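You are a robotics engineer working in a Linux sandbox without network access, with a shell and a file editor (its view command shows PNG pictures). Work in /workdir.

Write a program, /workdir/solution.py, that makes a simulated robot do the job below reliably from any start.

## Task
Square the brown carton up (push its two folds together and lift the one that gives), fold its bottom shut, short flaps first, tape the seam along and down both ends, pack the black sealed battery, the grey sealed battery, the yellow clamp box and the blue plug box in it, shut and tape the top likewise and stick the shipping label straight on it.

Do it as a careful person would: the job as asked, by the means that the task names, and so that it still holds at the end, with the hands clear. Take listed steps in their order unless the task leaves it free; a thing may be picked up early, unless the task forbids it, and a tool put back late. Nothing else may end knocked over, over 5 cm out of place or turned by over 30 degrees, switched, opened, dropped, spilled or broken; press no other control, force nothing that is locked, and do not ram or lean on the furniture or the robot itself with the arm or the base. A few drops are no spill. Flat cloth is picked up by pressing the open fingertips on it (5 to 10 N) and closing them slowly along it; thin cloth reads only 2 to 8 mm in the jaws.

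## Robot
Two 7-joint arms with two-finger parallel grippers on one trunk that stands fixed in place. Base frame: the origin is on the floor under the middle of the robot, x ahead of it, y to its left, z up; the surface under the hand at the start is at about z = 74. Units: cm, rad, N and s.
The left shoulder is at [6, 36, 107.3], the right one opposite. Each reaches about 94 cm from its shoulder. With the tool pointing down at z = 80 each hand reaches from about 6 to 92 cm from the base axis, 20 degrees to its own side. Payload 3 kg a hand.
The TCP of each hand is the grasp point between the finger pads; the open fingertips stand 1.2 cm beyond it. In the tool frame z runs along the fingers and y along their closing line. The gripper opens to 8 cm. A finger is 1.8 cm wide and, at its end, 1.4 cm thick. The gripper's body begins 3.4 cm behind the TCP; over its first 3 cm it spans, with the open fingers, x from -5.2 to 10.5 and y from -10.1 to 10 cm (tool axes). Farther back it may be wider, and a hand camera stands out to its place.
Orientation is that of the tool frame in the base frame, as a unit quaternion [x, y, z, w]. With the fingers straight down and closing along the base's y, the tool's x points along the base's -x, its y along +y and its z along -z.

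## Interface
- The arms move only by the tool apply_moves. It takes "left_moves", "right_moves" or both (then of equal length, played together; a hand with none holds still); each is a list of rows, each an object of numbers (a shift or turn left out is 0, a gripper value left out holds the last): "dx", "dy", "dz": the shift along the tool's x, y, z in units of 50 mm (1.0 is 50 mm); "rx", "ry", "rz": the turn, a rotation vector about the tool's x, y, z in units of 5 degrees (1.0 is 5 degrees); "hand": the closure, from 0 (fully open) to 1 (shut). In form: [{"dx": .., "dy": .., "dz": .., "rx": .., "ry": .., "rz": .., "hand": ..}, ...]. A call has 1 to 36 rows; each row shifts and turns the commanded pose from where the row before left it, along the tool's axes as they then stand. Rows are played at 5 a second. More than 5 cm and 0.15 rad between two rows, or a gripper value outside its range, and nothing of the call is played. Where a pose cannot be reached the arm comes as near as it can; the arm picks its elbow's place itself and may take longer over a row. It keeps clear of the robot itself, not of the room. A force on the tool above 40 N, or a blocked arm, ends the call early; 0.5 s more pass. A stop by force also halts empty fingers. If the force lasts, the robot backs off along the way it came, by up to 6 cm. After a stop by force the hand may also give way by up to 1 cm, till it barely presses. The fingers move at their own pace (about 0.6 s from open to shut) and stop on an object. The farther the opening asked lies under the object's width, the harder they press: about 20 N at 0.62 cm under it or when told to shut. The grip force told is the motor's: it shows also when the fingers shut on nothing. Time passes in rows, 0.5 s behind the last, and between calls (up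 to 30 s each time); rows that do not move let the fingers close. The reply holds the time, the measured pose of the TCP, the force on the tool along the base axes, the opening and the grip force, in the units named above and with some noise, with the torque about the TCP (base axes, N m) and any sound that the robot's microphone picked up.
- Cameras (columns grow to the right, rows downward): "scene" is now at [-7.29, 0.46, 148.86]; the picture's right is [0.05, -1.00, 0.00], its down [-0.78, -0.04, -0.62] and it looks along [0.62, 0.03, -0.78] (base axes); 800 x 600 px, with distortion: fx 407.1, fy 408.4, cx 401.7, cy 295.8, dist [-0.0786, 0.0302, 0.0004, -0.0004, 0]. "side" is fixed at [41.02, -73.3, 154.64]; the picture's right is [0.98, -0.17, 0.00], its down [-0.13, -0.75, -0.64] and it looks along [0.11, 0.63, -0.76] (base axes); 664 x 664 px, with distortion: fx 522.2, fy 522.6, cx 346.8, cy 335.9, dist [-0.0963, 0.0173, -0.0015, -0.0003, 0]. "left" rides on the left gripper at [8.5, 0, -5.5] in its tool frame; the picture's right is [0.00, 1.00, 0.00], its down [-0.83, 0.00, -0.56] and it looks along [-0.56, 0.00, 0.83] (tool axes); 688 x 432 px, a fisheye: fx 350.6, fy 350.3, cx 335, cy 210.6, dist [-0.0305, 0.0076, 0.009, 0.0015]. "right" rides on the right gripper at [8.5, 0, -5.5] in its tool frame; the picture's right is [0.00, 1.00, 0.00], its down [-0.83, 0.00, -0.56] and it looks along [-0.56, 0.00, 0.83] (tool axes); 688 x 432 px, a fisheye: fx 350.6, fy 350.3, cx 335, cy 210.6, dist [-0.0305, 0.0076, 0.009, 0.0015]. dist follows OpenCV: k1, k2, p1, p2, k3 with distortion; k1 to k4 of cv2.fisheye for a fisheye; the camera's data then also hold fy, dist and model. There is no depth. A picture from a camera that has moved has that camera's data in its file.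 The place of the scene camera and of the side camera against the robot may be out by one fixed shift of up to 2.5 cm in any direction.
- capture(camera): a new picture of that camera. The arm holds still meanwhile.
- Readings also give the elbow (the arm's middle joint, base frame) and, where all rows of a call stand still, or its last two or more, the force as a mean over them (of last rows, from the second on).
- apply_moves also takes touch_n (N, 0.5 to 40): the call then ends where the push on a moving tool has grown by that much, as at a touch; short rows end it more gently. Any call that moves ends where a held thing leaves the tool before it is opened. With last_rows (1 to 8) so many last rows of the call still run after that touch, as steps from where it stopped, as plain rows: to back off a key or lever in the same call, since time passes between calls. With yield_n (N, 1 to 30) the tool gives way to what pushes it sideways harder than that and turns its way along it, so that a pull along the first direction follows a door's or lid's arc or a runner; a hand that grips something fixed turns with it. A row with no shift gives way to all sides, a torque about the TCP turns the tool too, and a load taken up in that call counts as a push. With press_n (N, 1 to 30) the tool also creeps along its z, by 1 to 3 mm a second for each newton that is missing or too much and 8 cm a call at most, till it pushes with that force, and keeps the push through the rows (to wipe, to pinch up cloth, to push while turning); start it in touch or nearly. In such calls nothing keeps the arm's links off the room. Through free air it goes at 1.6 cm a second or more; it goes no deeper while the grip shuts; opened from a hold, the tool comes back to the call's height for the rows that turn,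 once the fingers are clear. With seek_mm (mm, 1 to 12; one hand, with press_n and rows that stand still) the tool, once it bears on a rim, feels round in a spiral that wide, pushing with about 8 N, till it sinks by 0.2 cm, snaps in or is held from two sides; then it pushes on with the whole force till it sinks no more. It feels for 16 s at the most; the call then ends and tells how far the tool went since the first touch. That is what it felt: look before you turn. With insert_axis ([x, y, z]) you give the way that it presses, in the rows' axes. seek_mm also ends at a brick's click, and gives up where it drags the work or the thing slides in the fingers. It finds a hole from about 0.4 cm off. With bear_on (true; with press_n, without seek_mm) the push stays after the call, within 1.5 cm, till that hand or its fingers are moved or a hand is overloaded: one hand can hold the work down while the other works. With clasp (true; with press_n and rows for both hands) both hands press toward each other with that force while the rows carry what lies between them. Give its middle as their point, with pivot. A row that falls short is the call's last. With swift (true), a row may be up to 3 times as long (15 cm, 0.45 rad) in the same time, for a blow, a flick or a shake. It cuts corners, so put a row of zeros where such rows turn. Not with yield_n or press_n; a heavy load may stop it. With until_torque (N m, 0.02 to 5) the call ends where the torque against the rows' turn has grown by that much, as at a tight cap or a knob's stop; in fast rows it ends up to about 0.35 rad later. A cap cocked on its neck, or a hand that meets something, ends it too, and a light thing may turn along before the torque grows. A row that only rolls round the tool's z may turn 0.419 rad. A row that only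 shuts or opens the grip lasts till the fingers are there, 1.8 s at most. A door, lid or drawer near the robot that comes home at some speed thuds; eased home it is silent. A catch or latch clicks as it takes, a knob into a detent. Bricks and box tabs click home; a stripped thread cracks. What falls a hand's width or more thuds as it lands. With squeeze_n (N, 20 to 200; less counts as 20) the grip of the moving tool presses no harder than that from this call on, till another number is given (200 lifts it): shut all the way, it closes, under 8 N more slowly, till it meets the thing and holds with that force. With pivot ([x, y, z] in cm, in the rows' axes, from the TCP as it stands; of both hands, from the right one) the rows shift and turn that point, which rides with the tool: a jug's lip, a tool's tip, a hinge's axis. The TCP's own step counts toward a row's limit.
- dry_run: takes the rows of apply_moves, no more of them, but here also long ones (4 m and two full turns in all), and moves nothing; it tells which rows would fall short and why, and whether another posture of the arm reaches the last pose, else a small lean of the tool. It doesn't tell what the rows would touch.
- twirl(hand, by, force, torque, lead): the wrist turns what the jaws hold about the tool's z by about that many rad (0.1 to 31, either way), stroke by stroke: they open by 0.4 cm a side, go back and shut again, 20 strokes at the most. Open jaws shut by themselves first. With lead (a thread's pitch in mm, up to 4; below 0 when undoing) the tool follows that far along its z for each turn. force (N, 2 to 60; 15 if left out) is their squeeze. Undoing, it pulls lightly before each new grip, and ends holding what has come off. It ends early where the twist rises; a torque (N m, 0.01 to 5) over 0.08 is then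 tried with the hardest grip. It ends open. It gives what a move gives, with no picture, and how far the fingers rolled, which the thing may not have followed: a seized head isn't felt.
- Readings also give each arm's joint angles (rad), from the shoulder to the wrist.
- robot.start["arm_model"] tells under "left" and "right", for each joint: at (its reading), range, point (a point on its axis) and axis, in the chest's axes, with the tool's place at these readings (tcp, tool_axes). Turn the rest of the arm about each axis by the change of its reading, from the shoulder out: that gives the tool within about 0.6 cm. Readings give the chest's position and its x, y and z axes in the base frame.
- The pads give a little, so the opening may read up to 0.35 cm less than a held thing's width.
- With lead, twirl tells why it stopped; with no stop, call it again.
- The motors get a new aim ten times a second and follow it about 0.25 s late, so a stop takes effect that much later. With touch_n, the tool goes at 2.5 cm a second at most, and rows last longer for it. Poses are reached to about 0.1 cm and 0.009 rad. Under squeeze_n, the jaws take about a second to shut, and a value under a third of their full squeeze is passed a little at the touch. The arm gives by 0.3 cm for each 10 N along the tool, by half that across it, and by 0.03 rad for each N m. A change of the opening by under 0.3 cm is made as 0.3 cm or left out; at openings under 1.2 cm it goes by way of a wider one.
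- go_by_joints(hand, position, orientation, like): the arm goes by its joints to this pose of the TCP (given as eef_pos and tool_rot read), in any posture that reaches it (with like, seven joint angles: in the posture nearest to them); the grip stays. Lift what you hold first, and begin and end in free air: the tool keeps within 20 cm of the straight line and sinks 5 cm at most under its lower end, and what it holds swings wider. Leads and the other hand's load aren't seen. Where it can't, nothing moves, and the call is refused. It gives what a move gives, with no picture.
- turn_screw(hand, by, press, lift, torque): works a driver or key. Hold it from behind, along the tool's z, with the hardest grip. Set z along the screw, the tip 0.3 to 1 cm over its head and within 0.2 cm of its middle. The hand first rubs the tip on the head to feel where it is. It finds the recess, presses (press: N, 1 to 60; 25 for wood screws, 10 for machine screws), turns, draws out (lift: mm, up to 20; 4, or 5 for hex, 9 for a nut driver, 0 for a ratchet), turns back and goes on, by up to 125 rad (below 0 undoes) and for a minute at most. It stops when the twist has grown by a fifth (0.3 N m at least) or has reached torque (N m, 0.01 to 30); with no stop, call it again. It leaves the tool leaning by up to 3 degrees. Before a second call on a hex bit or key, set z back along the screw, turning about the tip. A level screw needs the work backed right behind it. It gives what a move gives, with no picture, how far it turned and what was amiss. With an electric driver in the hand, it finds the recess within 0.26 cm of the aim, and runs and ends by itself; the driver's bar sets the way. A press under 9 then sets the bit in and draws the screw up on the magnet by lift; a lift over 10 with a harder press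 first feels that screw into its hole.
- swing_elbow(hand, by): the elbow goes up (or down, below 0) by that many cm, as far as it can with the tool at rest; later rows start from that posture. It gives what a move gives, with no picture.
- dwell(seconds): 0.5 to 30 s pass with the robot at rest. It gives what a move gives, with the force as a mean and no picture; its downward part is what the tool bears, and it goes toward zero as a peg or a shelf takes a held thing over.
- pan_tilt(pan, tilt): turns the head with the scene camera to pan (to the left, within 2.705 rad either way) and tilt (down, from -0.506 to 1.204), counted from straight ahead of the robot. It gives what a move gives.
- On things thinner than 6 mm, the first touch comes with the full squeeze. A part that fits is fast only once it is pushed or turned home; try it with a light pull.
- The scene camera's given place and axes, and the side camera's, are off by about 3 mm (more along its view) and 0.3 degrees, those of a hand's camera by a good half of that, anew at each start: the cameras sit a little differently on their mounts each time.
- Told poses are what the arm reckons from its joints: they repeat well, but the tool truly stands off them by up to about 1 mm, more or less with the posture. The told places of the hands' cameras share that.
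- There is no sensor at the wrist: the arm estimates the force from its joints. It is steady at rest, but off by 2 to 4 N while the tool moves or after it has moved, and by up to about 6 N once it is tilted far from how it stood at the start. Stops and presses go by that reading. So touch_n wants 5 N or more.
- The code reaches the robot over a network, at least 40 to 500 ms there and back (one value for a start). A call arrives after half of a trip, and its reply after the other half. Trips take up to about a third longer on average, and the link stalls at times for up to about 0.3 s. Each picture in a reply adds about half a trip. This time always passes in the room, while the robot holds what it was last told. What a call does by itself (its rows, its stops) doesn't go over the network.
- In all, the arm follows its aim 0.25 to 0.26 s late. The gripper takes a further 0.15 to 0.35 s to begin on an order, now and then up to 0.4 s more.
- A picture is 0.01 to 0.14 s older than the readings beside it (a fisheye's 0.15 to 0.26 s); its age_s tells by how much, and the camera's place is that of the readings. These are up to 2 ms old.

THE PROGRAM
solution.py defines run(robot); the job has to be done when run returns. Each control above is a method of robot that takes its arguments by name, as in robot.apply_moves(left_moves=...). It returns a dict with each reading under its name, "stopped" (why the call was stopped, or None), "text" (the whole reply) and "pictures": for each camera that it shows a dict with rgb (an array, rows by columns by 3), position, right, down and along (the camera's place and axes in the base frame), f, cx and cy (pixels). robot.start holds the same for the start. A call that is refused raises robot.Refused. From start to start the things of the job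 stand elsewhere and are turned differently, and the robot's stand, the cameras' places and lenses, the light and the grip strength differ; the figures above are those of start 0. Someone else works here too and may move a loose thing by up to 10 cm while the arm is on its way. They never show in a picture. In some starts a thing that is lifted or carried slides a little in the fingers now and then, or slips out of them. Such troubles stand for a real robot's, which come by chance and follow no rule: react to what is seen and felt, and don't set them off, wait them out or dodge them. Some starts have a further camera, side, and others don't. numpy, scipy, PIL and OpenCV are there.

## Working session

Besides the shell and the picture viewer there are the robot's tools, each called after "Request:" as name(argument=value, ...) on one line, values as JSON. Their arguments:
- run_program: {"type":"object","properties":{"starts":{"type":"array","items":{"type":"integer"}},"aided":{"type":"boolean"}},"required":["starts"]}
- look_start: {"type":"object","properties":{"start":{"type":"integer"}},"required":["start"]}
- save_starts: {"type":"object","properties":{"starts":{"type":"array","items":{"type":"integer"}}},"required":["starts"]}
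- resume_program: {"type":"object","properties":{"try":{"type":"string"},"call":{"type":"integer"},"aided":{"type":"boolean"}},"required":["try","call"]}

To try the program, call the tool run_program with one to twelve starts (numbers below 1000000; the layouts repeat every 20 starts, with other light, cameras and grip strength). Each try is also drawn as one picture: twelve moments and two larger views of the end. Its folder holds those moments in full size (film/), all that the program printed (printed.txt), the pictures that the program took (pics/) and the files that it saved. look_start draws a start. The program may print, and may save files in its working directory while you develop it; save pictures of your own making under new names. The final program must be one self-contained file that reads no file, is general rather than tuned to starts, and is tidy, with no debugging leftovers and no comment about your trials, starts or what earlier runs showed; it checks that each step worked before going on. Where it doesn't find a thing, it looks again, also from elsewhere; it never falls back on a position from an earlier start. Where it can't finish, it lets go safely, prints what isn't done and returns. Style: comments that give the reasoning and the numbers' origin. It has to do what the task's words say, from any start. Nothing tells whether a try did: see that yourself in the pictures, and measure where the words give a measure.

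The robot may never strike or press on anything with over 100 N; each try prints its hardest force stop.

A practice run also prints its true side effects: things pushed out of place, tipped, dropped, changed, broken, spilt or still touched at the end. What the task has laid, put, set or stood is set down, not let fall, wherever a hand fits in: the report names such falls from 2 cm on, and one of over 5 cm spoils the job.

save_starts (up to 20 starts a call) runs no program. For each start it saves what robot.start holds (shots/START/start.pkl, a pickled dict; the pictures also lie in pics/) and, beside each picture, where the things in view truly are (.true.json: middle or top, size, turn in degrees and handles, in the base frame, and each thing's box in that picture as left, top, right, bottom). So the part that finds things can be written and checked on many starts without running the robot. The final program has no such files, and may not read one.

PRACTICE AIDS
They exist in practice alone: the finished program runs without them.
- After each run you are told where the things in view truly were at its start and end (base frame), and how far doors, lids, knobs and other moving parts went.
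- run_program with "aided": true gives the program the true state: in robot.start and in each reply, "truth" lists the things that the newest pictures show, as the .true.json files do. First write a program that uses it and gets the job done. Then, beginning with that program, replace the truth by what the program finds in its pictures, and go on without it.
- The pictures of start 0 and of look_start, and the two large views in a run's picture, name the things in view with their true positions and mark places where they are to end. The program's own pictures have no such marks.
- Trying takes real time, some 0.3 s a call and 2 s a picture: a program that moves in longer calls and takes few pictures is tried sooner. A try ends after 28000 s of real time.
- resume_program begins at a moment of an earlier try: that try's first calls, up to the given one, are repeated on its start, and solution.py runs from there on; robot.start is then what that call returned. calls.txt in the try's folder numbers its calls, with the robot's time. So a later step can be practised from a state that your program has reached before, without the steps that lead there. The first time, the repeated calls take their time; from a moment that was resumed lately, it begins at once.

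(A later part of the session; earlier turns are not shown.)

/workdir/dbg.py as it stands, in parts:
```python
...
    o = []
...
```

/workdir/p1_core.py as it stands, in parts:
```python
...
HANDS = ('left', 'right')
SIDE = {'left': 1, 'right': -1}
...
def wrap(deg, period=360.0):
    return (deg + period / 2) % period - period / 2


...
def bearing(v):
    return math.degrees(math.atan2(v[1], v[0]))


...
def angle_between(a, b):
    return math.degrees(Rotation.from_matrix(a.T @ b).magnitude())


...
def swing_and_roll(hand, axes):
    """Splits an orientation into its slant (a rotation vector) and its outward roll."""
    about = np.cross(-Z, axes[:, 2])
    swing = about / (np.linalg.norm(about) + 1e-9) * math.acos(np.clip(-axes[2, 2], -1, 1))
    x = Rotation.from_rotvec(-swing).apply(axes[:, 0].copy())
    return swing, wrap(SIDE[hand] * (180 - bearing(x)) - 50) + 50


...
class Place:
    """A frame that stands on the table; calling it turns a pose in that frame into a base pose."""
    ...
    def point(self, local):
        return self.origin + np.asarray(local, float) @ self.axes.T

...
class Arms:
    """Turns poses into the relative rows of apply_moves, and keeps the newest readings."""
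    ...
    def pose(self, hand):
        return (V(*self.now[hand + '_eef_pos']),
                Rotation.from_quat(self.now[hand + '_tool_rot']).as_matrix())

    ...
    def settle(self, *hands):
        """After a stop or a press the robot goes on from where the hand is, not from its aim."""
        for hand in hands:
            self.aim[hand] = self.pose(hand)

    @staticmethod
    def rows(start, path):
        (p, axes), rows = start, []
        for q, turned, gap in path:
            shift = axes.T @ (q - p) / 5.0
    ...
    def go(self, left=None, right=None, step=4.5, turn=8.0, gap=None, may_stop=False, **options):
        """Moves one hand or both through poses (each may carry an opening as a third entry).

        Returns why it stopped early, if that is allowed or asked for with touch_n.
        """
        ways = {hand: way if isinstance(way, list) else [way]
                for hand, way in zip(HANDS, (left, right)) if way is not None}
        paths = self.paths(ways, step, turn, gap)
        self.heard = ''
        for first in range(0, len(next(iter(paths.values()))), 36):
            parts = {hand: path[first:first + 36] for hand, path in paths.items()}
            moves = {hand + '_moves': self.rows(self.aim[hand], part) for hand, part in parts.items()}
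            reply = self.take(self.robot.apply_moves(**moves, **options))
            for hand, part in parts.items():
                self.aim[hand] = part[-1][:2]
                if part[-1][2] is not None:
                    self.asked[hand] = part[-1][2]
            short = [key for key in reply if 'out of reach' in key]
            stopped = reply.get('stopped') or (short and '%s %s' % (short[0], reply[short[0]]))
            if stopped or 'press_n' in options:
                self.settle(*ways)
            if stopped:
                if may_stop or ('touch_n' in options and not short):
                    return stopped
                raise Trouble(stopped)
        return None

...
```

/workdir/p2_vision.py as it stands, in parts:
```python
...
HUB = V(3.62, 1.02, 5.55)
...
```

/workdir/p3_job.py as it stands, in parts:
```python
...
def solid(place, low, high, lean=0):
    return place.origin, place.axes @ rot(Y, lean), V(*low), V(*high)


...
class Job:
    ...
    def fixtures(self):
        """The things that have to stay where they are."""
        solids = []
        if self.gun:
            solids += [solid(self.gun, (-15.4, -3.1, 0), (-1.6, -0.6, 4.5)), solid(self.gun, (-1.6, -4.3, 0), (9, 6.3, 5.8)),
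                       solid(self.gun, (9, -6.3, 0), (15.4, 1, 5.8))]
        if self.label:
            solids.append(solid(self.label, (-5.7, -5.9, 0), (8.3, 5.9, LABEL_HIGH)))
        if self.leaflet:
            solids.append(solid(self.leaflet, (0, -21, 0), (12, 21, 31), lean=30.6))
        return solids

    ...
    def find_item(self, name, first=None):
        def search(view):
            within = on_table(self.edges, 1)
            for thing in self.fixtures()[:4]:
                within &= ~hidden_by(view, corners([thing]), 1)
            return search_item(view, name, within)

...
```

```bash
            return (aim - self.roller_at()) @ toward

        aim = start
        free = lag()
        while (aim - start) @ toward < 3.5:
            aim = aim + toward * max(0.15, give + 0.1 - (lag() - free))
            self.arms.go(right=self.roller(aim[0], aim[2], lean), step=0.4)
            if lag() - free > give:
                return aim
        raise Trouble('the roller did not meet the carton')

    def run_tape(self):
        """Up the far wall, along the seam toward the robot, and down the near wall."""
        arms, box, top = self.arms, self.box, self.crease + 1.5 * BOARD
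        wall = LONG + BOARD / 2 + ROLLER_RADIUS

        def on_both_flaps(high):
            return box(V(-7.5, 0, top + high), frame(slant(heading(-52), 33), -heading(-52)), TIP_FORE)

        def beside_seam(high):
            return box(V(-2, 6.3, top + high), frame(slant(-Y, 38), Y), TIP_FORE)

        arms.travel(top + 12, OPEN, left=on_both_flaps(7))
        arms.go(left=on_both_flaps(0.3), step=0.8)
        arms.bear('left', 16)
        grip = arms.aim['right']
        arms.go(right=[shifted(grip, 12 * Z), shifted(grip, 30 * Z), self.roller(17, 17, 8, -24), self.roller(17, 17, 8),
                       self.roller(wall + 1.6, top - 5, 8)], step=3)
        far = self.feel(V(wall + 1.6, 0, top - 5), -X, 8, 0.55)[0]
        corner = self.roller_at()[0] - ROLLER_RADIUS
        arms.go(right=[self.roller(far, top - 0.3, 8), self.roller(far - 0.1, top + 0.9, 8), self.roller(corner + 0.3, top + 1.7, 8),
                       self.roller(corner - 0.6, top + 1.9, 8)], step=0.6)
        high = self.feel(V(corner - 0.6, 0, top + 1.9), -Z, 8, 0.2)[2]
        arms.go(right=self.roller(1, high, 8), step=0.7)
        # Half of the seam is taped and holds; the left hand makes way.
        arms.settle('left')
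        arms.go(left=[shifted(arms.aim['left'], 3 * Z), shifted(arms.aim['left'], 5 * Z + 6 * Y), beside_seam(4)], step=2)
        arms.settle('left')
        arms.go(left=beside_seam(0.3), step=1)
        arms.bear('left', 14)
        # The blade trails the roller and bites once the gun stands within 55 degrees of the near wall.
        near = corner - 2 * LONG - BOARD
        arms.go(right=[self.roller(-5, high, 22), self.roller(near, high + 0.05, 55), self.roller(near - 1.0, high - 0.1, 60),
                       self.roller(near - 1.8, high - 1.0, 65), self.roller(near - 1.9, top - 1.5, 65)], step=0.7, turn=3)
        x = self.feel(V(near - 1.9, 0, top - 1.5), X, 65, 0.3)[0]
        arms.go(right=self.roller(x, top - 6.5, 65), step=0.7)
        for lean in (44, 39, 34, 29):
            if 'snap' in arms.heard:
                break
            arms.go(right=self.roller(x, top - 6.5, lean), step=0.6, turn=2)
        cut = 'snap' in arms.heard
        arms.go(right=[self.roller(x - 2, top - 6.5, lean), self.roller(x - 4, top - 3, 35), self.roller(-18, top + 3, 35, -4)], step=1)
        arms.settle('left')
        arms.go(left=[shifted(arms.aim['left'], by) for by in (5 * Z, 8 * Z + 12 * Y, 8 * Z + 16 * Y)],
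                right=[self.roller(-16, top + 5, 35, -8), self.roller(-9, top + 7, 25, -17), self.roller(10, 18, 8, -24)], step=3.5)
        if not cut:
            raise Trouble('the tape was not cut')

    def tape(self):
        self.take_gun()
        self.run_tape()
        self.return_gun()
        self.see_box((90, 90, 90, 90))

    # -------------------------------------------------------------------------- packing

    def put_in(self, item, end, lean, opening):
        arms, (_, wide, high) = self.arms, item.size

        def inside(x, height, lean=0, y=PACK_Y):
            return self.box(V(x, y, height), rot(Y, -lean) @ frame(-Z, Y))

        # As far toward the end as the hand's body (10.3 to each side, 3.4 up) stays 0.4 cm off the wall.
        x = end * (11.6 - 10.3 * cos(lean) + 3.4 * sin(lean))
        down = FLOOR + (high - GRIP_DEPTH) * cos(lean) + wide / 2 * sin(lean)
        above, low = FLOOR + high + TERMINALS + 2, 4.1
        arms.go(left=way_over('left', arms.aim['left'], inside(0, 27, y=-3.5), 27), step=4)
        if not self.holds(item):
            return False
        arms.go(left=[inside(0, 12, y=-3.5), inside(end * 0.8, above + 1.5), inside(x, down + 2, end * lean)], step=2, turn=5)
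        arms.go(left=inside(x, down - 0.05, end * lean), step=0.4, touch_n=12)
        # Opening slowly lets a leaning item settle onto its base.
        arms.go(left=[(*arms.aim['left'], gap) for gap in np.linspace(wide, min(OPEN, wide + (3 if lean else 1)), 4)])
        arms.go(left=[inside(x, above + 0.6, end * lean), inside(-end * 0.9, above)], step=1, turn=5)
        if opening is not None:
            arms.jaws(0, 'left')
            if lean:
                arms.go(left=inside(-end * 0.9, low), step=1)
            else:       # it stands too near the middle for upright fingers to get behind it
                arms.go(left=[inside(-end * 3.1, above - 0.4, -end * 20), inside(-end * 3.1, low + 1.1, -end * 20)], step=1, turn=5)
                arms.go(left=inside(-end, low + 0.7), step=0.5, turn=4)
            arms.go(left=inside(end * 1.3, low, -4 if lean else 0), step=0.6, turn=4)
            if opening:
                arms.go(left=[(*arms.aim['left'], gap) for gap in np.linspace(0.8, opening, 10)])
                arms.jaws(4, 'left')
        arms.go(left=[inside(0, above), inside(0, 11, y=-3.3), inside(0, 27, y=-3.3)], step=3)
        return True

    def pack(self):
        self.spread_flap(52)
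        self.see_box((0, -52, 0, 0), self.watch(self.box.point(self.crease * Z), ['left']) + [self.view('scene')])
        for name, end, lean, opening in PACKING:
            for _ in range(4):
                local = self.pick(name, 27)
                if abs(local[1][2, 0]) > 0.1:               # taken at a slant, it would not go in upright
                    self.set_aside(name, local, self.kept_free())
                elif self.put_in(self.items[name], end, lean, opening):
                    del self.items[name]
                    self.view('left')
                    break
                else:
                    self.find_item(name)
            else:
                raise Trouble('the %s could not be packed' % name)
        self.release_flap(52)

    # -------------------------------------------------------------------------- labelling

    @staticmethod
    def on_label_end(place, deg, gap, lean, lift=0.0):
        """The inner finger's pad at the label's near end, while that end is bent up by `deg`.

        The end stands 3.8 cm out over the feeder's lip. The place is that of the label's middle.
        """
        axes = frame(slant(X, lean), -Y)
        across = X * cos(lean) + Z * sin(lean)
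        return (*place(V(-1.9 - 3.8 * cos(deg), 0, 3.8 * sin(deg) + lift) + gap / 2 * across + 0.4 * axes[:, 2], axes), gap)

    def take_label(self):
        arms = self.arms
        for _ in range(4):
            arms.travel(24, OPEN, right=look_pose(self.label.point((-9, -3, 30)), self.label.point((0, 0, LABEL_HIGH)), -X - Y))
            view, before = self.view('right'), self.label
            place, fit = see_label([view], [(before.x, before.y, before.yaw)])
            self.label = place if fit > 0.55 else self.find('label', lambda view: search_label(view, on_table(self.edges)), view)
            if fit > 0.55 and place.apart(before) < 3:
                break
        else:
            raise Trouble('the label was not seen clearly')

        def end(deg, gap):
            return self.on_label_end(self.label, deg, gap, 27, LABEL_HIGH)

        forward = self.label.axes[:, 0]
        arms.travel(16, 4.2, right=shifted(end(0, 4.2), 4 * Z - 3 * forward))
        arms.go(right=[shifted(end(0, 4.2), -3 * forward), shifted(end(0, 4.2), 0.1 * forward)], step=1)
        arms.go(right=[shifted(end(deg, 4.2), 0.1 * forward) for deg in (15, 30)], step=0.5)
        arms.go(right=[end(*point) for point in ((40, 3.2), (50, 2.2), (58, 1.2), (63, 0.3), (63, 0), (63, 0))])
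        arms.jaws(0, 'right', squeeze_n=40)
        held = arms.aim['right']
        arms.go(right=[shifted(held, ahead * forward + up * Z) for ahead, up in ((1, 2), (2, 5), (2, 9), (0, 14))], step=1.2)
        self.view('right')

    def stick_label(self):
        arms, top = self.arms, self.crease + 1.5 * BOARD
        self.take_label()
        place = Place(*self.box.point(LABEL_AT)[:2], self.box.yaw)

        def hanging(x, high, lean):
            return place(V(x, 0, top + high), frame(slant(X, lean), -Y))

        # The far end touches first, and the rest is rolled down from it.
        arms.go(right=hanging(1, 13, 40), step=3)
        self.view('right')
        arms.go(right=[hanging(0, 8, 40), hanging(-2.5, 5.5, 35), hanging(-3.5, 3.3, 27)], step=1)
        arms.go(right=[self.on_label_end(place, *point, top) for point in
                       ((63, 1.5, 24), (63, 3, 19), (60, 4.5, 14), (56, 6, 9), (52, 7.5, 4), (48, 7.5, 0), (42, 7.5, -4))])
        arms.go(right=self.on_label_end(place, 33, 7.5, -4, top), step=0.2)
        # The outer finger presses the label down at its far end, in its middle and at its near end.
        pressing = arms.aim['right']
        for back in (0, 3.8, 7.5):
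            spot = shifted(pressing, -back * place.axes[:, 0])
            if back:
                arms.go(right=[shifted(arms.aim['right'], 0.7 * Z), shifted(spot, 0.5 * Z)], step=0.5)
            arms.go(right=shifted(spot, -1.0 * Z), step=0.15, touch_n=10)
        arms.go(right=hanging(0, 14, 0), step=3)
        self.see_box((90, 90, 90, 90))

    # -------------------------------------------------------------------------- the whole

    def steps(self):
        return [('finding the things', self.survey), ('squaring the carton up', self.square),
                ('standing it up', self.stand_up), ('folding the bottom', self.fold_bottom),
                ('taping the bottom', self.tape), ('turning the carton over', self.turn_upright),
                ('packing it', self.pack), ('folding the top', self.fold), ('taping the top', self.tape),
                ('sticking the label on', self.stick_label)]


def run(robot):
    job = Job(robot)
    steps = job.steps()
    for done, (_, step) in enumerate(steps):
        try:
            step()
        except (Trouble, robot.Refused) as why:
            print('Stopped: %s. Not done: %s.' % (why, ', '.join(name for name, _ in steps[done:])))
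            return
    job.park()
E
sed -i 's/^import math$/import itertools\nimport math/' p1_core.py
cat > dbg.py <<'E'


# ===== practice-only logging =====
import sys as _sys, json as _json, time as _time, traceback as _tb
_log = open('log.txt', 'w')
def LOG(*a): print(*a, file=_log, flush=True)
_T = {}
def _carton():
    o = []
    for n, v in _T.items():
        if n == 'brown carton inside': o.append('B%s/%d' % (v['top'], v['yaw']))
        elif n == 'brown carton' and abs(v['tilt'] - 90) > 1: o.append('C%s/%d/t%d' % (v['centre'], v['yaw'], v['tilt']))
        elif n.endswith('flap') and 1.5 <= abs(v['now']) and abs(v['now'] - 90) > 1.5: o.append('%s=%d' % (''.join(w[:1] if w != 'back' else 'k' for w in n.split()[2:4]), round(v['now'])))
        elif n.endswith('left wall'): o.append('w=%d' % v['now'])
    return ' '.join(sorted(o)).replace(', ', ',')
def _where():
    f = _sys._getframe(2)
    while f.f_code.co_name in ('go', 'one', 'travel', 'jaws', 'bear', 'wait', 'take', 'view', '<listcomp>', '<dictcomp>'): f = f.f_back
    return '%s:%d' % (f.f_code.co_name, f.f_lineno)
_take = Arms.take
_pics = [0]
def _logged(self, reply):
    _take(self, reply)
    if reply.get('truth') is not None:
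        _T.clear(); _T.update({t['name']: t for t in reply['truth']})
    if reply.get('pictures'):
        LOG('%6.1f %s PIC %s' % (reply.get('time_s', 0), _where(), list(reply['pictures'])))
        with open('pics.jsonl', 'a') as f: f.write(_json.dumps(dict(t=reply.get('time_s'), at=_where(), cam=list(reply['pictures']), truth=reply.get('truth'), gap={h: self.gap(h) for h in HANDS}, state=_dump(_job[0]))) + '\n')
        return reply
    L = self.now; r = lambda v: '[' + ','.join('%.0f' % x for x in v) + ']'; q = lambda v: '[' + ','.join('%.1f' % x for x in v) + ']'
    short = [k[:12] + str(reply[k]) for k in reply if 'out of reach' in k]
    LOG('%6.1f' % L['time_s'], _where(), *['%s%s F%s g%.1f' % (h[0].upper(), q(L[h + '_eef_pos']), r(L[h + '_force']), L[h + '_finger_gap']) for h in HANDS], _carton(),
        reply.get('heard') or '', ('!! ' + reply['stopped'][11:130].replace('the force on the tool changed by as much as was asked', 'TOUCH').split('; the comm')[0]) if reply.get('stopped') else '', *short)
    return reply
Arms.take = _logged
def _dump(o):
    if isinstance(o, Job): return {k: _dump(v) for k, v in vars(o).items() if k not in ('robot', 'arms')}
    if isinstance(o, Place): return ['#P', float(o.x), float(o.y), float(o.yaw)]
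    if isinstance(o, Item): return ['#I', o.name, _dump(o.place), list(o.size)]
    if isinstance(o, np.ndarray): return ['#A', o.tolist()]
    if isinstance(o, dict): return {k: _dump(v) for k, v in o.items()}
    if isinstance(o, (list, tuple)): return [_dump(v) for v in o]
    return o.item() if isinstance(o, np.generic) else o
def _load(o):
    if isinstance(o, dict): return {k: _load(v) for k, v in o.items()}
    if isinstance(o, list) and o and o[0] == '#P': return Place(*o[1:])
    if isinstance(o, list) and o and o[0] == '#I': return Item(o[1], _load(o[2]), tuple(o[3]))
    if isinstance(o, list) and o and o[0] == '#A': return np.array(o[1])
    if isinstance(o, list): return [_load(v) for v in o]
    return o
def _tr(n):
    t = _T.get(n); return t and '%s %s t%s' % (t.get('centre') or t.get('top'), t['yaw'], t.get('tilt'))
def _wrap(owner, name, show):
    f = getattr(owner, name) if owner else globals()[name]
    def g(*a, **k):
        r = f(*a, **k); LOG('       >', name, show(r, *a)); return r
    setattr(owner, name, g) if owner else globals().__setitem__(name, g)
_wrap(Job, 'see_flat', lambda r, j: (j.flat, _tr('brown carton')))
_wrap(Job, 'see_tube', lambda r, j: (j.flat, round(r), _tr('brown carton'), _carton()))
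_wrap(Job, 'see_box', lambda r, j, *a: (j.box, np.round(r), _carton()))
_wrap(Job, 'still_there', lambda r, j, n: (r, n, j.items[n].place, j.items[n].size, _tr(n)))
_wrap(Job, 'find_item', lambda r, j, n, *a: (n, j.items[n].place, j.items[n].size, _tr(n)))
_wrap(Job, 'choose_station', lambda r, j: (j.station, j.start))
_wrap(Job, 'take_gun', lambda r, j: (j.gun, _tr('red tape gun')))
_wrap(Job, 'take_label', lambda r, j: (j.label, _tr('shipping label')))
_wrap(Job, 'feel', lambda r, j, *a: (np.round(r, 2), np.round(j.roller_at(), 2)))
_wrap(Job, 'put_in', lambda r, j, i, *a: (r, i.name, _tr(i.name)))
_wrap(Arms, 'reaches', lambda r, a, h, w: (r, np.round(w[-1][0]), np.round(w[-1][1][:, 2], 1)))
_refine = refine
def refine(*a, **k):
    r = _refine(*a, **k)
    if _sys._getframe(1).f_code.co_name in ('see_box', 'see_tube', 'survey'): LOG('       > refine', np.round(r[0], 1), 'fit %.2f' % r[1])
    return r
_job = [None]
_steps = Job.steps
def _all_steps(self):
    _job[0] = self
    if RESUME: vars(self).update(_load(RESUME['state']))
    def logged(k, name, step):
        def go():
            LOG('=== STEP', k, name)
            with open('steps.jsonl', 'a') as f: f.write(_json.dumps(dict(step=k, t=self.arms.now['time_s'], state=_dump(self))) + '\n')
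            try: step()
            except BaseException as e:
                LOG('FAILED', repr(e), ''.join(_tb.format_tb(e.__traceback__)[-3:]) if not isinstance(e, Trouble) else [f.name + ':' + str(f.lineno) for f in _tb.extract_tb(e.__traceback__)]); raise
        return name, go
    return [logged(k, *s) for k, s in enumerate(_steps(self))][RESUME['step'] if RESUME else 0:LAST + 1]
Job.steps = _all_steps
E
cat > mk <<'E'
#!/usr/bin/env python3
"""mk [final] | mk [last=N] [run step]"""
import sys,json,glob
a=sys.argv[1:]; src=''.join(open('/workdir/'+f).read() for f in ('p1_core.py','p2_vision.py','p3_job.py'))
if a!=['final']:
    last=99; res=None
    if a and a[0].startswith('last='): last=int(a.pop(0)[5:])
    if a:
        d=glob.glob('/workdir/runs/'+a[0]+'*')[0]; res=[r for r in map(json.loads,open(d+'/steps.jsonl')) if r['step']==int(a[1])][0]
        c=[l.split() for l in open(d+'/calls.txt') if l[0].isdigit()]
        print('try',d.split('/')[-1],'call',[l[0] for l in c if float(l[1])<=res['t']+.051 and l[3]!='dry_run'][-1])
    src+=open('/workdir/dbg.py').read()+'RESUME = %r\nLAST = %d\n'%(res,last)
compile(src,'s','exec'); open('/workdir/solution.py','w').write(src)
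E
chmod +x mk
cat > lg <<'E'
#!/bin/bash
# lg [run-prefix] : print log
d=$(ls -d /workdir/runs/${1}* | tail -1); cat $d/log.txt | cut -c1-${W:-190}
E
./mk; python3 -m pyflakes solution.py 2>/dev/null | head
```

```text
(no output)
```

Request:
run_program(starts=[5], aided=true)

```text
start 5: the program ran to its end; ended at 161 s after 73 calls; force stops 0; side effects: none; picture: runs/051_start5/film.png
truly, at the start (base frame, cm): brown carton middle [49.0, 13.3, 74.2], turned -86.0 degrees; black sealed battery middle [53.5, 33.4, 76.9], turned 175.0 degrees; brown carton inside top [44.5, 13.0, 82.8], turned -86.0 degrees; grey sealed battery middle [73.4, 32.6, 76.9], turned -49.0 degrees; yellow clamp box middle [46.4, 51.3, 76.0], turned 40.0 degrees; blue plug box middle [70.5, 16.9, 76.2], turned -33.0 degrees; shipping label middle [70.5, -25.0, 81.5], turned -90.0 degrees; brown carton back top flap middle [59.5, -3.0, 75.2], turned to 0.0 degrees (shut 90.0, open 0.0); brown carton back wall middle [50.1, -3.6, 75.2], turned to 178.0 degrees (shut 90.0, open 0.0); brown carton front top flap middle [58.3, 13.9, 74.2], turned to 0.0 degrees (shut 90.0, open 0.0); brown carton left top flap middle [57.7, 17.4, 74.9], turned to 0.0 degrees (shut 90.0, open 0.0); brown carton back bottom flap middle [40.7, -4.2, 75.2], turned to 0.0 degrees (shut 90.0, open 0.0); brown carton left wall middle [48.8, 16.8, 74.9], turned to 2.0 degrees (shut 90.0, open 0.0); label feeder middle [73.1, -25.0, 77.7], turned -90.0 degrees; carton leaflet middle [92.9, 0.0, 87.3], turned -90.0 degrees; brown carton front bottom flap middle [39.6, 12.7, 74.2], turned to 0.0 degrees (shut 90.0, open 0.0)
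truly, at the end (base frame, cm): brown carton middle [43.5, 18.9, 87.6], turned -89.0 degrees; black sealed battery middle [69.0, 53.0, 76.9], turned 90.0 degrees; brown carton inside top [52.1, 19.1, 92.1], turned -89.0 degrees; grey sealed battery middle [73.4, 32.6, 76.9], turned -49.0 degrees; yellow clamp box middle [71.0, 42.8, 76.0], turned -90.0 degrees; blue plug box middle [57.1, 55.1, 76.2], turned 0.0 degrees; shipping label middle [70.5, -25.0, 81.5], turned -90.0 degrees; brown carton right bottom flap middle [52.3, 6.5, 96.6], turned to 0.0 degrees (shut 90.0, open 0.0); brown carton left bottom flap middle [52.0, 30.9, 96.6], turned to 0.2 degrees (shut 90.0, open 0.0); brown carton right wall middle [52.3, 6.5, 87.6], turned to 87.5 degrees (shut 90.0, open 0.0); brown carton left wall middle [52.0, 30.9, 87.6], turned to 87.5 degrees (shut 90.0, open 0.0); brown carton front bottom flap middle [43.5, 18.9, 97.0], turned to 0.2 degrees (shut 90.0, open 0.0); brown carton back bottom flap middle [60.8, 18.5, 97.0], turned to 0.0 degrees (shut 90.0, open 0.0); brown carton back wall middle [60.8, 18.5, 87.6], turned to 92.5 degrees (shut 90.0, open 0.0); brown carton right top flap middle [52.3, 6.5, 78.7], turned to 0.0 degrees (shut 90.0, open 0.0); brown carton left top flap middle [52.0, 30.9, 78.7], turned to 0.0 degrees (shut 90.0, open 0.0)
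truly, parts that move: brown carton back top flap turns from 90 (shut) to 0 (open) degrees: 0 at the start, 0 to 0 on the way, 0 at the end; brown carton back wall turns from 90 (shut) to 0 (open) degrees: 178 at the start, 45 to 178 on the way, 92.5 at the end; brown carton front top flap turns from 90 (shut) to 0 (open) degrees: 0 at the start, 0 to 0.1 on the way, 0.1 at the end; brown carton left top flap turns from 90 (shut) to 0 (open) degrees: 0 at the start, 0 to 0 on the way, 0 at the end; brown carton back bottom flap turns from 90 (shut) to 0 (open) degrees: 0 at the start, 0 to 0 on the way, 0 at the end; brown carton left wall turns from 90 (shut) to 0 (open) degrees: 2 at the start, 2 to 135 on the way, 87.5 at the end; brown carton front bottom flap turns from 90 (shut) to 0 (open) degrees: 0 at the start, 0 to 0.2 on the way, 0.2 at the end; brown carton left bottom flap turns from 90 (shut) to 0 (open) degrees: 0 at the start, 0 to 0.2 on the way, 0.2 at the end
Stopped: right hand out of reach, approached as far as the arm can row 5 (row 5: joint 7 at its end (1 is at the shoulder); short by 0.5 cm and 0.105 rad). Not done: standing it up, folding the bottom, taping the bottom, turning the carton over, packing it, folding the top, taping the top, sticking the label on.
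```

```bash
cd /workdir && W=175 ./lg
```

```text
=== STEP 0 finding the things
   1.3 survey:923 L[51.8,44.6,110.1] F[0,0,0] g8.0 R[60.5,-1.6,110.2] F[0,0,0] g8.0 B[44.5,13.0,82.8]/-86 C[49.0,13.3,74.2]/-86/t0 w=2  
   4.5 park:829 L[42.0,42.0,110.0] F[-1,2,1] g8.0 R[42.0,-42.1,110.0] F[-2,0,-1] g8.0 B[44.5,13.0,82.8]/-86 C[49.0,13.3,74.2]/-86/t0 w=2  
   0.0 survey:925 PIC ['scene']
   7.6 watch:833 L[41.5,24.7,112.2] F[1,0,-0] g8.0 R[41.5,-12.7,112.1] F[-1,-0,-0] g8.0 B[44.5,13.0,82.8]/-86 C[49.0,13.3,74.2]/-86/t0 w=2  
   0.0 watch:835 PIC ['left']
   0.0 watch:835 PIC ['right']
       > see_flat ((48.8, 13.3, -85.6 deg), '[49.0, 13.3, 74.2] -86.0 t0')
       > refine [ 1.1 -1.2 -0.3] fit 0.86
       > find_item ('yellow clamp box', (46.3, 51.6, 40.0 deg), (8.5, 5.0, 4.0), '[46.4, 51.3, 76.0] 40.0 t0')
       > find_item ('blue plug box', (70.6, 17.0, -31.3 deg), (8.0, 4.5, 4.5), '[70.5, 16.9, 76.2] -33.0 t0')
       > find_item ('black sealed battery', (53.4, 33.5, -3.9 deg), (9.7, 4.3, 5.2), '[53.5, 33.4, 76.9] 175.0 t0')
       > find_item ('grey sealed battery', (73.5, 32.8, -49.9 deg), (9.7, 2.5, 5.2), '[73.4, 32.6, 76.9] -49.0 t0')
=== STEP 1 squaring the carton up
       > choose_station ((52.0, 7.0, 0.0 deg), (52.0, 19.0, -90.0 deg))
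       > reaches (True, array([46., 52., 78.]), array([ 0.,  0., -1.]))
  15.9 pick:982 L[46.4,51.6,88.5] F[-1,1,2] g8.0 R[41.6,-12.8,112.1] F[-2,0,-1] g8.0 B[44.5,13.0,82.8]/-86 C[49.0,13.3,74.2]/-86/t0 w=2  
   0.0 still_there:966 PIC ['left']
       > still_there (np.True_, 'yellow clamp box', (46.6, 51.2, 39.7 deg), (8.5, 5.0, 4.0), '[46.4, 51.3, 76.0] 40.0 t0')
  17.2 pick:988 L[46.5,51.1,82.0] F[-2,-1,0] g7.4 R[41.5,-12.8,112.1] F[-0,0,-1] g8.0 B[44.5,13.0,82.8]/-86 C[49.0,13.3,74.2]/-86/t0 w=2  
  19.6 pick:989 L[46.5,51.1,77.5] F[0,0,2] g7.4 R[41.5,-12.8,112.1] F[0,-1,-1] g8.0 B[44.5,13.0,82.8]/-86 C[49.0,13.3,74.2]/-86/t0 w=2  
  21.4 pick:990 L[46.5,51.1,77.5] F[-0,1,0] g5.0 R[41.5,-12.8,112.1] F[0,-1,-2] g8.0 B[44.5,13.0,82.8]/-86 C[49.0,13.3,74.2]/-86/t0 w=2  
  22.8 pick:992 L[46.5,51.1,85.5] F[-1,1,-1] g5.0 R[41.6,-12.7,112.0] F[-1,1,-1] g8.0 B[44.5,13.0,82.8]/-86 C[49.0,13.3,74.2]/-86/t0 w=2  
       > reaches (True, array([71., 43., 80.]), array([ 0.,  0., -1.]))
  28.0 set_aside:1044 L[71.0,42.8,79.5] F[-0,0,0] g5.0 R[41.5,-12.8,112.1] F[-1,-0,-0] g8.0 B[44.5,13.0,82.8]/-86 C[49.0,13.3,74.2]/-86/t0 w=2  
  29.6 set_aside:1046 L[71.0,42.8,77.5] F[-1,0,0] g5.0 R[41.5,-12.8,112.1] F[-0,-0,0] g8.0 B[44.5,13.0,82.8]/-86 C[49.0,13.3,74.2]/-86/t0 w=2  
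  30.9 set_aside:1047 L[71.0,42.8,77.5] F[-1,0,1] g7.4 R[41.5,-12.8,112.1] F[-0,-0,0] g8.0 B[44.5,13.0,82.8]/-86 C[49.0,13.3,74.2]/-86/t0 w=2  
  32.0 set_aside:1048 L[71.0,42.9,85.5] F[-0,-1,1] g7.4 R[41.5,-12.8,112.1] F[0,-0,-0] g8.0 B[44.5,13.0,82.8]/-86 C[49.0,13.3,74.2]/-86/t0 w=2  
       > reaches (True, array([53., 34., 79.]), array([ 0.,  0., -1.]))
  35.6 pick:982 L[53.3,33.5,89.8] F[0,1,1] g8.0 R[41.5,-12.8,112.1] F[-1,0,-1] g8.0 B[44.5,13.0,82.8]/-86 C[49.0,13.3,74.2]/-86/t0 w=2  
   0.0 still_there:966 PIC ['left']
       > still_there (np.True_, 'black sealed battery', (53.5, 33.2, -5.3 deg), (9.7, 4.3, 5.2), '[53.5, 33.4, 76.9] 175.0 t0')
  37.0 pick:988 L[53.4,33.2,83.2] F[-1,-1,2] g6.7 R[41.5,-12.7,112.1] F[-2,-0,0] g8.0 B[44.5,13.0,82.8]/-86 C[49.0,13.3,74.2]/-86/t0 w=2  
  39.4 pick:989 L[53.5,33.2,78.7] F[0,1,0] g6.7 R[41.5,-12.7,112.1] F[-1,1,-0] g8.0 B[44.5,13.0,82.8]/-86 C[49.0,13.3,74.2]/-86/t0 w=2  
  41.4 pick:990 L[53.5,33.2,78.7] F[-1,2,1] g4.3 R[41.5,-12.7,112.1] F[-1,1,0] g8.0 B[44.5,13.0,82.8]/-86 C[49.0,13.3,74.2]/-86/t0 w=2  
  42.8 pick:992 L[53.4,33.2,86.6] F[-1,0,-5] g4.3 R[41.6,-12.7,112.1] F[-1,0,-1] g8.0 B[44.5,13.0,82.8]/-86 C[49.0,13.3,74.2]/-86/t0 w=2  
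       > reaches (True, array([69., 53., 81.]), array([ 0.,  0., -1.]))
  46.6 set_aside:1044 L[69.0,53.0,80.7] F[-0,0,-4] g4.3 R[41.5,-12.7,112.1] F[-1,-1,-1] g8.0 B[44.5,13.0,82.8]/-86 C[49.0,13.3,74.2]/-86/t0 w=2  
  48.3 set_aside:1046 L[69.0,53.0,78.7] F[-2,-1,-2] g4.3 R[41.5,-12.7,112.1] F[-0,-1,-0] g8.0 B[44.5,13.0,82.8]/-86 C[49.0,13.3,74.2]/-86/t0 w=2  
  49.5 set_aside:1047 L[68.9,53.0,78.6] F[-3,0,1] g6.7 R[41.5,-12.7,112.1] F[-0,-1,-0] g8.0 B[44.5,13.0,82.8]/-86 C[49.0,13.3,74.2]/-86/t0 w=2  
  50.5 set_aside:1048 L[69.0,53.0,86.6] F[-0,1,1] g6.7 R[41.5,-12.7,112.1] F[-2,0,-1] g8.0 B[44.5,13.0,82.8]/-86 C[49.0,13.3,74.2]/-86/t0 w=2  
       > reaches (True, array([71., 17., 78.]), array([ 0.,  0., -1.]))
  53.7 pick:982 L[70.6,17.0,89.0] F[-2,-1,2] g8.0 R[41.5,-12.7,112.1] F[-0,0,-0] g8.0 B[44.5,13.0,82.8]/-86 C[49.0,13.3,74.2]/-86/t0 w=2  
   0.0 still_there:966 PIC ['left']
       > still_there (np.True_, 'blue plug box', (70.4, 16.8, -32.7 deg), (8.0, 4.5, 4.5), '[70.5, 16.9, 76.2] -33.0 t0')
  55.6 pick:988 L[70.5,16.7,82.5] F[-0,0,2] g6.9 R[41.5,-12.7,112.1] F[-2,-0,-2] g8.0 B[44.5,13.0,82.8]/-86 C[49.0,13.3,74.2]/-86/t0 w=2  
  58.0 pick:989 L[70.5,16.8,78.0] F[-1,0,1] g6.9 R[41.5,-12.7,112.1] F[-1,-0,-1] g8.0 B[44.5,13.0,82.8]/-86 C[49.0,13.3,74.2]/-86/t0 w=2  
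  59.8 pick:990 L[70.5,16.8,78.0] F[-2,-0,0] g4.1 R[41.5,-12.7,112.1] F[-2,-0,-2] g8.0 B[44.5,13.0,82.8]/-86 C[49.0,13.3,74.2]/-86/t0 w=2  
  61.3 pick:992 L[70.4,16.8,86.0] F[-1,-1,0] g4.1 R[41.5,-12.7,112.1] F[-1,0,-1] g8.0 B[44.5,13.0,82.8]/-86 C[49.0,13.3,74.2]/-86/t0 w=2  
       > reaches (True, array([57., 55., 80.]), array([ 0.,  0., -1.]))
  65.1 set_aside:1044 L[57.0,55.1,80.0] F[0,-0,0] g4.1 R[41.5,-12.7,112.1] F[-2,-0,-1] g8.0 B[44.5,13.0,82.8]/-86 C[49.0,13.3,74.2]/-86/t0 w=2  
  66.8 set_aside:1046 L[57.1,55.0,78.0] F[0,0,1] g4.1 R[41.5,-12.7,112.1] F[-1,-1,-1] g8.0 B[44.5,13.0,82.8]/-86 C[49.0,13.3,74.2]/-86/t0 w=2  
  68.0 set_aside:1047 L[57.1,55.0,78.0] F[1,-0,0] g6.9 R[41.5,-12.7,112.1] F[-1,-1,-1] g8.0 B[44.5,13.0,82.8]/-86 C[49.0,13.3,74.2]/-86/t0 w=2  
  69.0 set_aside:1048 L[57.0,55.0,86.0] F[-0,0,1] g6.9 R[41.6,-12.7,112.1] F[0,-0,-1] g8.0 B[44.5,13.0,82.8]/-86 C[49.0,13.3,74.2]/-86/t0 w=2  
  73.5 watch:833 L[42.4,23.4,112.0] F[1,1,-0] g8.0 R[42.6,-14.1,112.1] F[-2,1,-0] g8.0 B[44.5,13.0,82.8]/-86 C[49.0,13.3,74.2]/-86/t0 w=2  
   0.0 watch:835 PIC ['left']
   0.0 watch:835 PIC ['right']
       > see_flat ((48.7, 13.3, -85.6 deg), '[49.0, 13.3, 74.2] -86.0 t0')
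       > choose_station ((52.0, 7.0, 0.0 deg), (52.0, 19.0, -90.0 deg))
  77.6 drag:1114 L[48.1,22.2,77.2] F[-0,1,2] g8.0 R[49.6,2.3,77.2] F[-2,-0,-1] g8.0 B[44.5,13.0,82.8]/-86 C[49.0,13.3,74.2]/-86/t0 w=2  
  79.6 drag:1116 L[48.2,22.2,76.1] F[-1,0,2] g8.0 R[49.5,2.3,77.2] F[-0,-1,0] g8.0 B[44.5,13.0,82.8]/-86 C[49.0,13.3,74.2]/-86/t0 w=2  !! row 7 (left hand): TOUCH
  81.0 drag:1116 L[48.1,22.2,76.1] F[-0,-1,0] g8.0 R[49.5,2.3,76.6] F[-1,-0,0] g8.0 B[44.6,13.1,82.8]/-86 C[49.0,13.3,74.2]/-86/t0 w=2  !! row 4 (right hand): TOUCH
  84.3 drag:1118 L[51.9,27.9,76.1] F[-4,-2,9] g8.0 R[52.0,8.0,76.6] F[-1,-3,5] g8.0 B[47.7,18.9,82.8]/-90 C[52.1,18.9,74.2]/-90/t0 w=2  
  85.3 drag:1119 L[51.8,28.0,78.7] F[0,0,0] g8.0 R[52.0,8.0,79.2] F[-2,-2,-1] g8.0 B[47.7,18.9,82.8]/-90 C[52.1,18.9,74.2]/-90/t0 w=2  
  88.8 watch:833 L[44.9,29.2,112.2] F[-0,1,-0] g8.0 R[45.0,-8.4,112.2] F[-1,-0,-0] g8.0 B[47.7,18.9,82.8]/-90 C[52.1,18.9,74.2]/-90/t0 w=2  
   0.0 watch:835 PIC ['left']
   0.0 watch:835 PIC ['right']
       > see_flat ((51.9, 18.9, -89.4 deg), '[52.1, 18.9, 74.2] -90.0 t0')
       > choose_station ((52.0, 7.0, 0.0 deg), (52.0, 19.0, -90.0 deg))
  96.8 push_folds:1158 L[51.6,33.3,76.5] F[-0,-1,1] g6.4 R[52.2,-13.0,77.1] F[-1,1,-0] g6.4 B[47.7,18.9,82.8]/-90 C[52.1,18.9,74.2]/-90/t0 w=2  
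  98.3 push_folds:1159 L[51.8,32.2,75.4] F[-0,1,2] g6.4 R[52.2,-11.8,76.0] F[-1,0,-1] g6.4 B[47.7,18.9,82.8]/-90 C[52.1,18.9,74.2]/-90/t0 w=2  
 103.9 push_folds:1160 L[51.8,32.4,75.4] F[-1,5,-2] g6.4 R[52.2,-7.9,85.2] F[-0,-5,-0] g6.4 B[47.6,19.4,83.0]/-90 C[52.1,19.3,74.4]/-90/t1 w=32  
 107.2 push_folds:1168 L[51.8,32.8,75.6] F[0,3,-0] g6.4 R[52.1,3.9,92.4] F[-1,-4,-1] g6.4 B[47.7,19.0,82.9]/-89 C[52.2,19.0,74.2]/-89/t0 w=82  
 108.6 push_folds:1171 L[51.8,32.8,75.6] F[1,4,-1] g6.4 R[52.1,4.0,92.3] F[-2,-4,10] g6.4 B[47.7,19.0,82.8]/-89 C[52.2,19.0,74.2]/-89/t0 w=83  
 111.2 push_folds:1173 L[51.5,50.2,97.5] F[-1,1,0] g6.4 R[52.1,4.0,92.3] F[-2,-2,11] g6.4 B[47.7,19.0,82.8]/-89 C[52.2,19.0,74.2]/-89/t0 w=83  
 114.1 push_folds:1180 L[51.6,50.1,97.4] F[-1,0,-0] g6.4 R[51.9,18.1,87.8] F[-2,0,2] g6.4 B[47.7,19.0,82.8]/-89 C[52.2,19.0,74.2]/-89/t0 w=134  
 126.7 push_folds:1181 L[51.6,50.1,97.4] F[-1,0,0] g6.4 R[51.9,18.0,87.8] F[-2,-0,2] g6.4 B[47.7,18.9,82.8]/-89 C[52.2,19.0,74.2]/-89/t0 w=135  
 129.9 push_folds:1182 L[51.6,50.2,97.4] F[-1,1,-0] g6.4 R[52.1,6.7,95.0] F[-1,-1,-2] g6.4 B[47.7,18.6,82.8]/-89 C[52.1,18.6,74.2]/-89/t0 w=93  
 136.2 watch:833 L[45.3,33.0,112.0] F[-0,0,1] g8.0 R[44.8,-3.9,112.9] F[-0,-0,-1] g8.0 B[47.7,18.6,82.8]/-89 C[52.1,18.6,74.2]/-89/t0 w=93  
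   0.0 watch:835 PIC ['left']
   0.0 watch:835 PIC ['right']
       > refine [ 52.1  18.7 -89.2  93.7] fit 0.75
       > see_tube ((52.1, 18.7, -89.2 deg), 94, '[52.1, 18.6, 74.2] -89.0 t0', 'B[47.7,18.6,82.8]/-89 C[52.1,18.6,74.2]/-89/t0 w=93')
=== STEP 2 standing it up
 143.7 turn_over:1215 L[51.7,37.9,88.1] F[1,2,-1] g7.2 R[52.2,-0.5,88.1] F[-0,-1,0] g7.2 B[47.7,18.6,82.8]/-89 C[52.1,18.6,74.2]/-89/t0 w=93  
 145.2 turn_over:1216 L[51.9,33.4,83.2] F[-1,2,0] g7.2 R[52.2,4.0,83.1] F[-0,-1,0] g7.2 B[47.7,18.6,82.8]/-89 C[52.1,18.6,74.2]/-89/t0 w=93  
 146.6 turn_over:1219 L[51.9,32.5,83.2] F[-1,10,1] g7.2 R[52.2,5.0,83.1] F[0,-8,1] g7.2 B[47.7,18.6,82.8]/-89 C[52.2,18.7,74.2]/-89/t0 w=90  
 147.4 turn_over:1219 L[52.0,32.5,83.2] F[-1,14,0] g7.2 R[52.3,5.0,83.1] F[0,-13,2] g7.2 B[47.8,18.7,82.8]/-89 C[52.3,18.7,74.2]/-89/t0 w=90  
 152.7 turn_over:1227 L[52.3,32.4,89.0] F[0,15,-1] g7.2 R[52.8,4.9,88.9] F[1,-13,-1] g7.2 B[52.3,19.1,93.3]/-89 w=87  
 154.9 turn_over:1229 L[52.2,33.2,87.9] F[-0,1,1] g7.2 R[52.6,4.1,87.8] F[-0,-1,0] g7.2 B[52.1,19.1,92.1]/-89 w=87  
 156.4 turn_over:1230 L[52.1,38.0,92.8] F[0,1,-0] g7.2 R[52.6,-0.5,92.7] F[-2,0,-0] g7.2 B[52.1,19.1,92.1]/-89 w=87  
 160.6 watch:833 L[51.8,37.5,108.3] F[0,0,-0] g8.0 R[52.5,-0.4,108.1] F[-1,-1,-2] g8.0 B[52.1,19.1,92.1]/-89 w=87   right hand orow 5 (row 5: joint 7 at its end (1 is at the s
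FAILED Trouble('right hand out of reach, approached as far as the arm can row 5 (row 5: joint 7 at its end (1 is at the shoulder); short by 0.5 cm and 0.105 rad)') ['go:1666',
```

```bash
cd /workdir && python3 - <<'E'
s=open('p1_core.py').read()
s=s.replace('''        """After a stop or a press the robot goes on from where the hand is, not from its aim."""
        for hand in hands:
            self.aim[hand] = self.pose(hand)
''','''        """After a stop or a press the robot goes on from where the hand is, not from its aim.

        A turn of under 1.5 degrees is only the wrist's give, and the robot's own aim has none.
        """
        for hand in hands:
            (position, axes), aimed = self.pose(hand), self.aim[hand][1]
            self.aim[hand] = position, aimed if angle_between(axes, aimed) < 1.5 else axes
''')
s=s.replace('''            if stopped or 'press_n' in options:
                self.settle(*ways)
''','''            if stopped or 'press_n' in options:
                self.settle(*ways)
''')
s=s.replace("return swing, wrap(SIDE[hand] * (180 - bearing(x)) - 50) + 50","return swing, wrap(SIDE[hand] * (180 - bearing(x)))")
open('p1_core.py','w').write(s)
s=open('p3_job.py').read()
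s=s.replace('''            solids += [solid(self.gun, (-15.4, -3.1, 0), (-1.6, -0.6, 4.5)), solid(self.gun, (-1.6, -4.3, 0), (9, 6.3, 5.8)),
                       solid(self.gun, (9, -6.3, 0), (15.4, 1, 5.8))]
''','''            hub = self.gun.point(HUB)
            solids += [solid(self.gun, (-15.4, -3.1, 0), (-1.6, -0.6, 4.5)), solid(self.gun, (8, -6.3, 0), (15.4, 0, 5.8))]
            solids += [solid(Place(hub[0], hub[1], yaw), (-5, -2.1, 0), (5, 2.1, 5.8)) for yaw in (0, 45, 90, 135)]
''')
s=s.replace("for thing in self.fixtures()[:4]:","for thing in self.fixtures()[:7]:")
open('p3_job.py','w').write(s)
s=open('dbg.py').read()
s=s.replace("reply.get('time_s', 0), _where(), list","self.now['time_s'], _where(), list")
s=s.replace("return '%s:%d' % (f.f_code.co_name, f.f_lineno)","return '%s:%d' % (f.f_code.co_name[:9], f.f_lineno - _J0)")
s=s.replace("_T = {}\n","_T = {}\n_J0 = solid.__code__.co_firstlineno - 6\n")
s=s.replace("    L = self.now; r =","    global _prev\n    c = _carton(); c, _prev = ('' if c == _prev else c), c\n    L = self.now; r =")
s=s.replace("for h in HANDS], _carton(),\n","for h in HANDS if h in _moved[0]], c,\n")
s=s.replace("_pics = [0]\n","""_prev = ''
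_moved = [HANDS]
_go = Arms.go
def go(self, left=None, right=None, **k):
    _moved[0] = [h for h, w in zip(HANDS, (left, right)) if w is not None]
    try: return _go(self, left, right, **k)
    finally: _moved[0] = HANDS
Arms.go = go
""")
open('dbg.py','w').write(s)
E
./mk 051 2
```

```text
try 051_start5 call 63
```

Request:
resume_program(try="051_start5", call=63, aided=true)

```text
start 5: the program ran to its end; ended at 179 s after 15 calls; force stops 0; side effects: pk carton back bottom is still touched; picture: runs/052_start5/film.png
truly, at the start (base frame, cm): brown carton middle [49.0, 13.3, 74.2], turned -86.0 degrees; black sealed battery middle [53.5, 33.4, 76.9], turned 175.0 degrees; brown carton inside top [44.5, 13.0, 82.8], turned -86.0 degrees; grey sealed battery middle [73.4, 32.6, 76.9], turned -49.0 degrees; yellow clamp box middle [46.4, 51.3, 76.0], turned 40.0 degrees; blue plug box middle [70.5, 16.9, 76.2], turned -33.0 degrees; shipping label middle [70.5, -25.0, 81.5], turned -90.0 degrees; brown carton back top flap middle [59.5, -3.0, 75.2], turned to 0.0 degrees (shut 90.0, open 0.0); brown carton back wall middle [50.1, -3.6, 75.2], turned to 178.0 degrees (shut 90.0, open 0.0); brown carton front top flap middle [58.3, 13.9, 74.2], turned to 0.0 degrees (shut 90.0, open 0.0); brown carton left top flap middle [57.7, 17.4, 74.9], turned to 0.0 degrees (shut 90.0, open 0.0); brown carton back bottom flap middle [40.7, -4.2, 75.2], turned to 0.0 degrees (shut 90.0, open 0.0); brown carton left wall middle [48.8, 16.8, 74.9], turned to 2.0 degrees (shut 90.0, open 0.0); label feeder middle [73.1, -25.0, 77.7], turned -90.0 degrees; carton leaflet middle [92.9, 0.0, 87.3], turned -90.0 degrees; brown carton front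 bottom flap middle [39.6, 12.7, 74.2], turned to 0.0 degrees (shut 90.0, open 0.0)
truly, at the end (base frame, cm): brown carton middle [48.4, -1.2, 87.6], turned 0.0 degrees; black sealed battery middle [69.0, 53.0, 76.9], turned 90.0 degrees; brown carton inside top [48.4, 7.5, 92.1], turned 0.0 degrees; grey sealed battery middle [73.4, 32.6, 76.9], turned -49.0 degrees; yellow clamp box middle [71.0, 42.8, 76.0], turned -90.0 degrees; blue plug box middle [57.1, 55.1, 76.2], turned 0.0 degrees; shipping label middle [70.5, -25.0, 81.5], turned -90.0 degrees; brown carton back bottom flap middle [52.2, 15.8, 97.0], turned to 0.1 degrees (shut 90.0, open 0.0); brown carton back wall middle [52.2, 15.8, 87.6], turned to 102.8 degrees (shut 90.0, open 0.0); brown carton front bottom flap middle [48.4, -1.2, 97.0], turned to 0.2 degrees (shut 90.0, open 0.0); brown carton right bottom flap middle [62.5, 7.3, 96.6], turned to 0.0 degrees (shut 90.0, open 0.0); brown carton left bottom flap middle [38.1, 7.3, 96.6], turned to 0.2 degrees (shut 90.0, open 0.0); brown carton right wall middle [62.5, 7.3, 87.6], turned to 77.2 degrees (shut 90.0, open 0.0); brown carton left wall middle [38.1, 7.3, 87.6], turned to 77.2 degrees (shut 90.0, open 0.0); brown carton back top flap middle [52.2, 15.8, 78.3], turned to -0.1 degrees (shut 90.0, open 0.0); brown carton right top flap middle [62.5, 7.3, 78.7], turned to 0.0 degrees (shut 90.0, open 0.0)
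truly, parts that move: brown carton back top flap turns from 90 (shut) to 0 (open) degrees: 0 at the start, -0.1 to 0 on the way, -0.1 at the end; brown carton back wall turns from 90 (shut) to 0 (open) degrees: 178 at the start, 45 to 178 on the way, 102.8 at the end; brown carton front top flap turns from 90 (shut) to 0 (open) degrees: 0 at the start, 0 to 0.1 on the way, 0.1 at the end; brown carton left top flap turns from 90 (shut) to 0 (open) degrees: 0 at the start, 0 to 0 on the way, 0 at the end; brown carton back bottom flap turns from 90 (shut) to 0 (open) degrees: 0 at the start, 0 to 0.1 on the way, 0.1 at the end; brown carton left wall turns from 90 (shut) to 0 (open) degrees: 2 at the start, 2 to 135 on the way, 77.2 at the end; brown carton front bottom flap turns from 90 (shut) to 0 (open) degrees: 0 at the start, 0 to 0.2 on the way, 0.2 at the end; brown carton left bottom flap turns from 90 (shut) to 0 (open) degrees: 0 at the start, 0 to 0.2 on the way, 0.2 at the end
Stopped: right hand out of reach, approached as far as the arm can row 10 (row 10: the arm would meet the other arm; short by 0.7 cm and 0.122 rad). Not done: folding the bottom, taping the bottom, turning the carton over, packing it, folding the top, taping the top, sticking the label on.
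```

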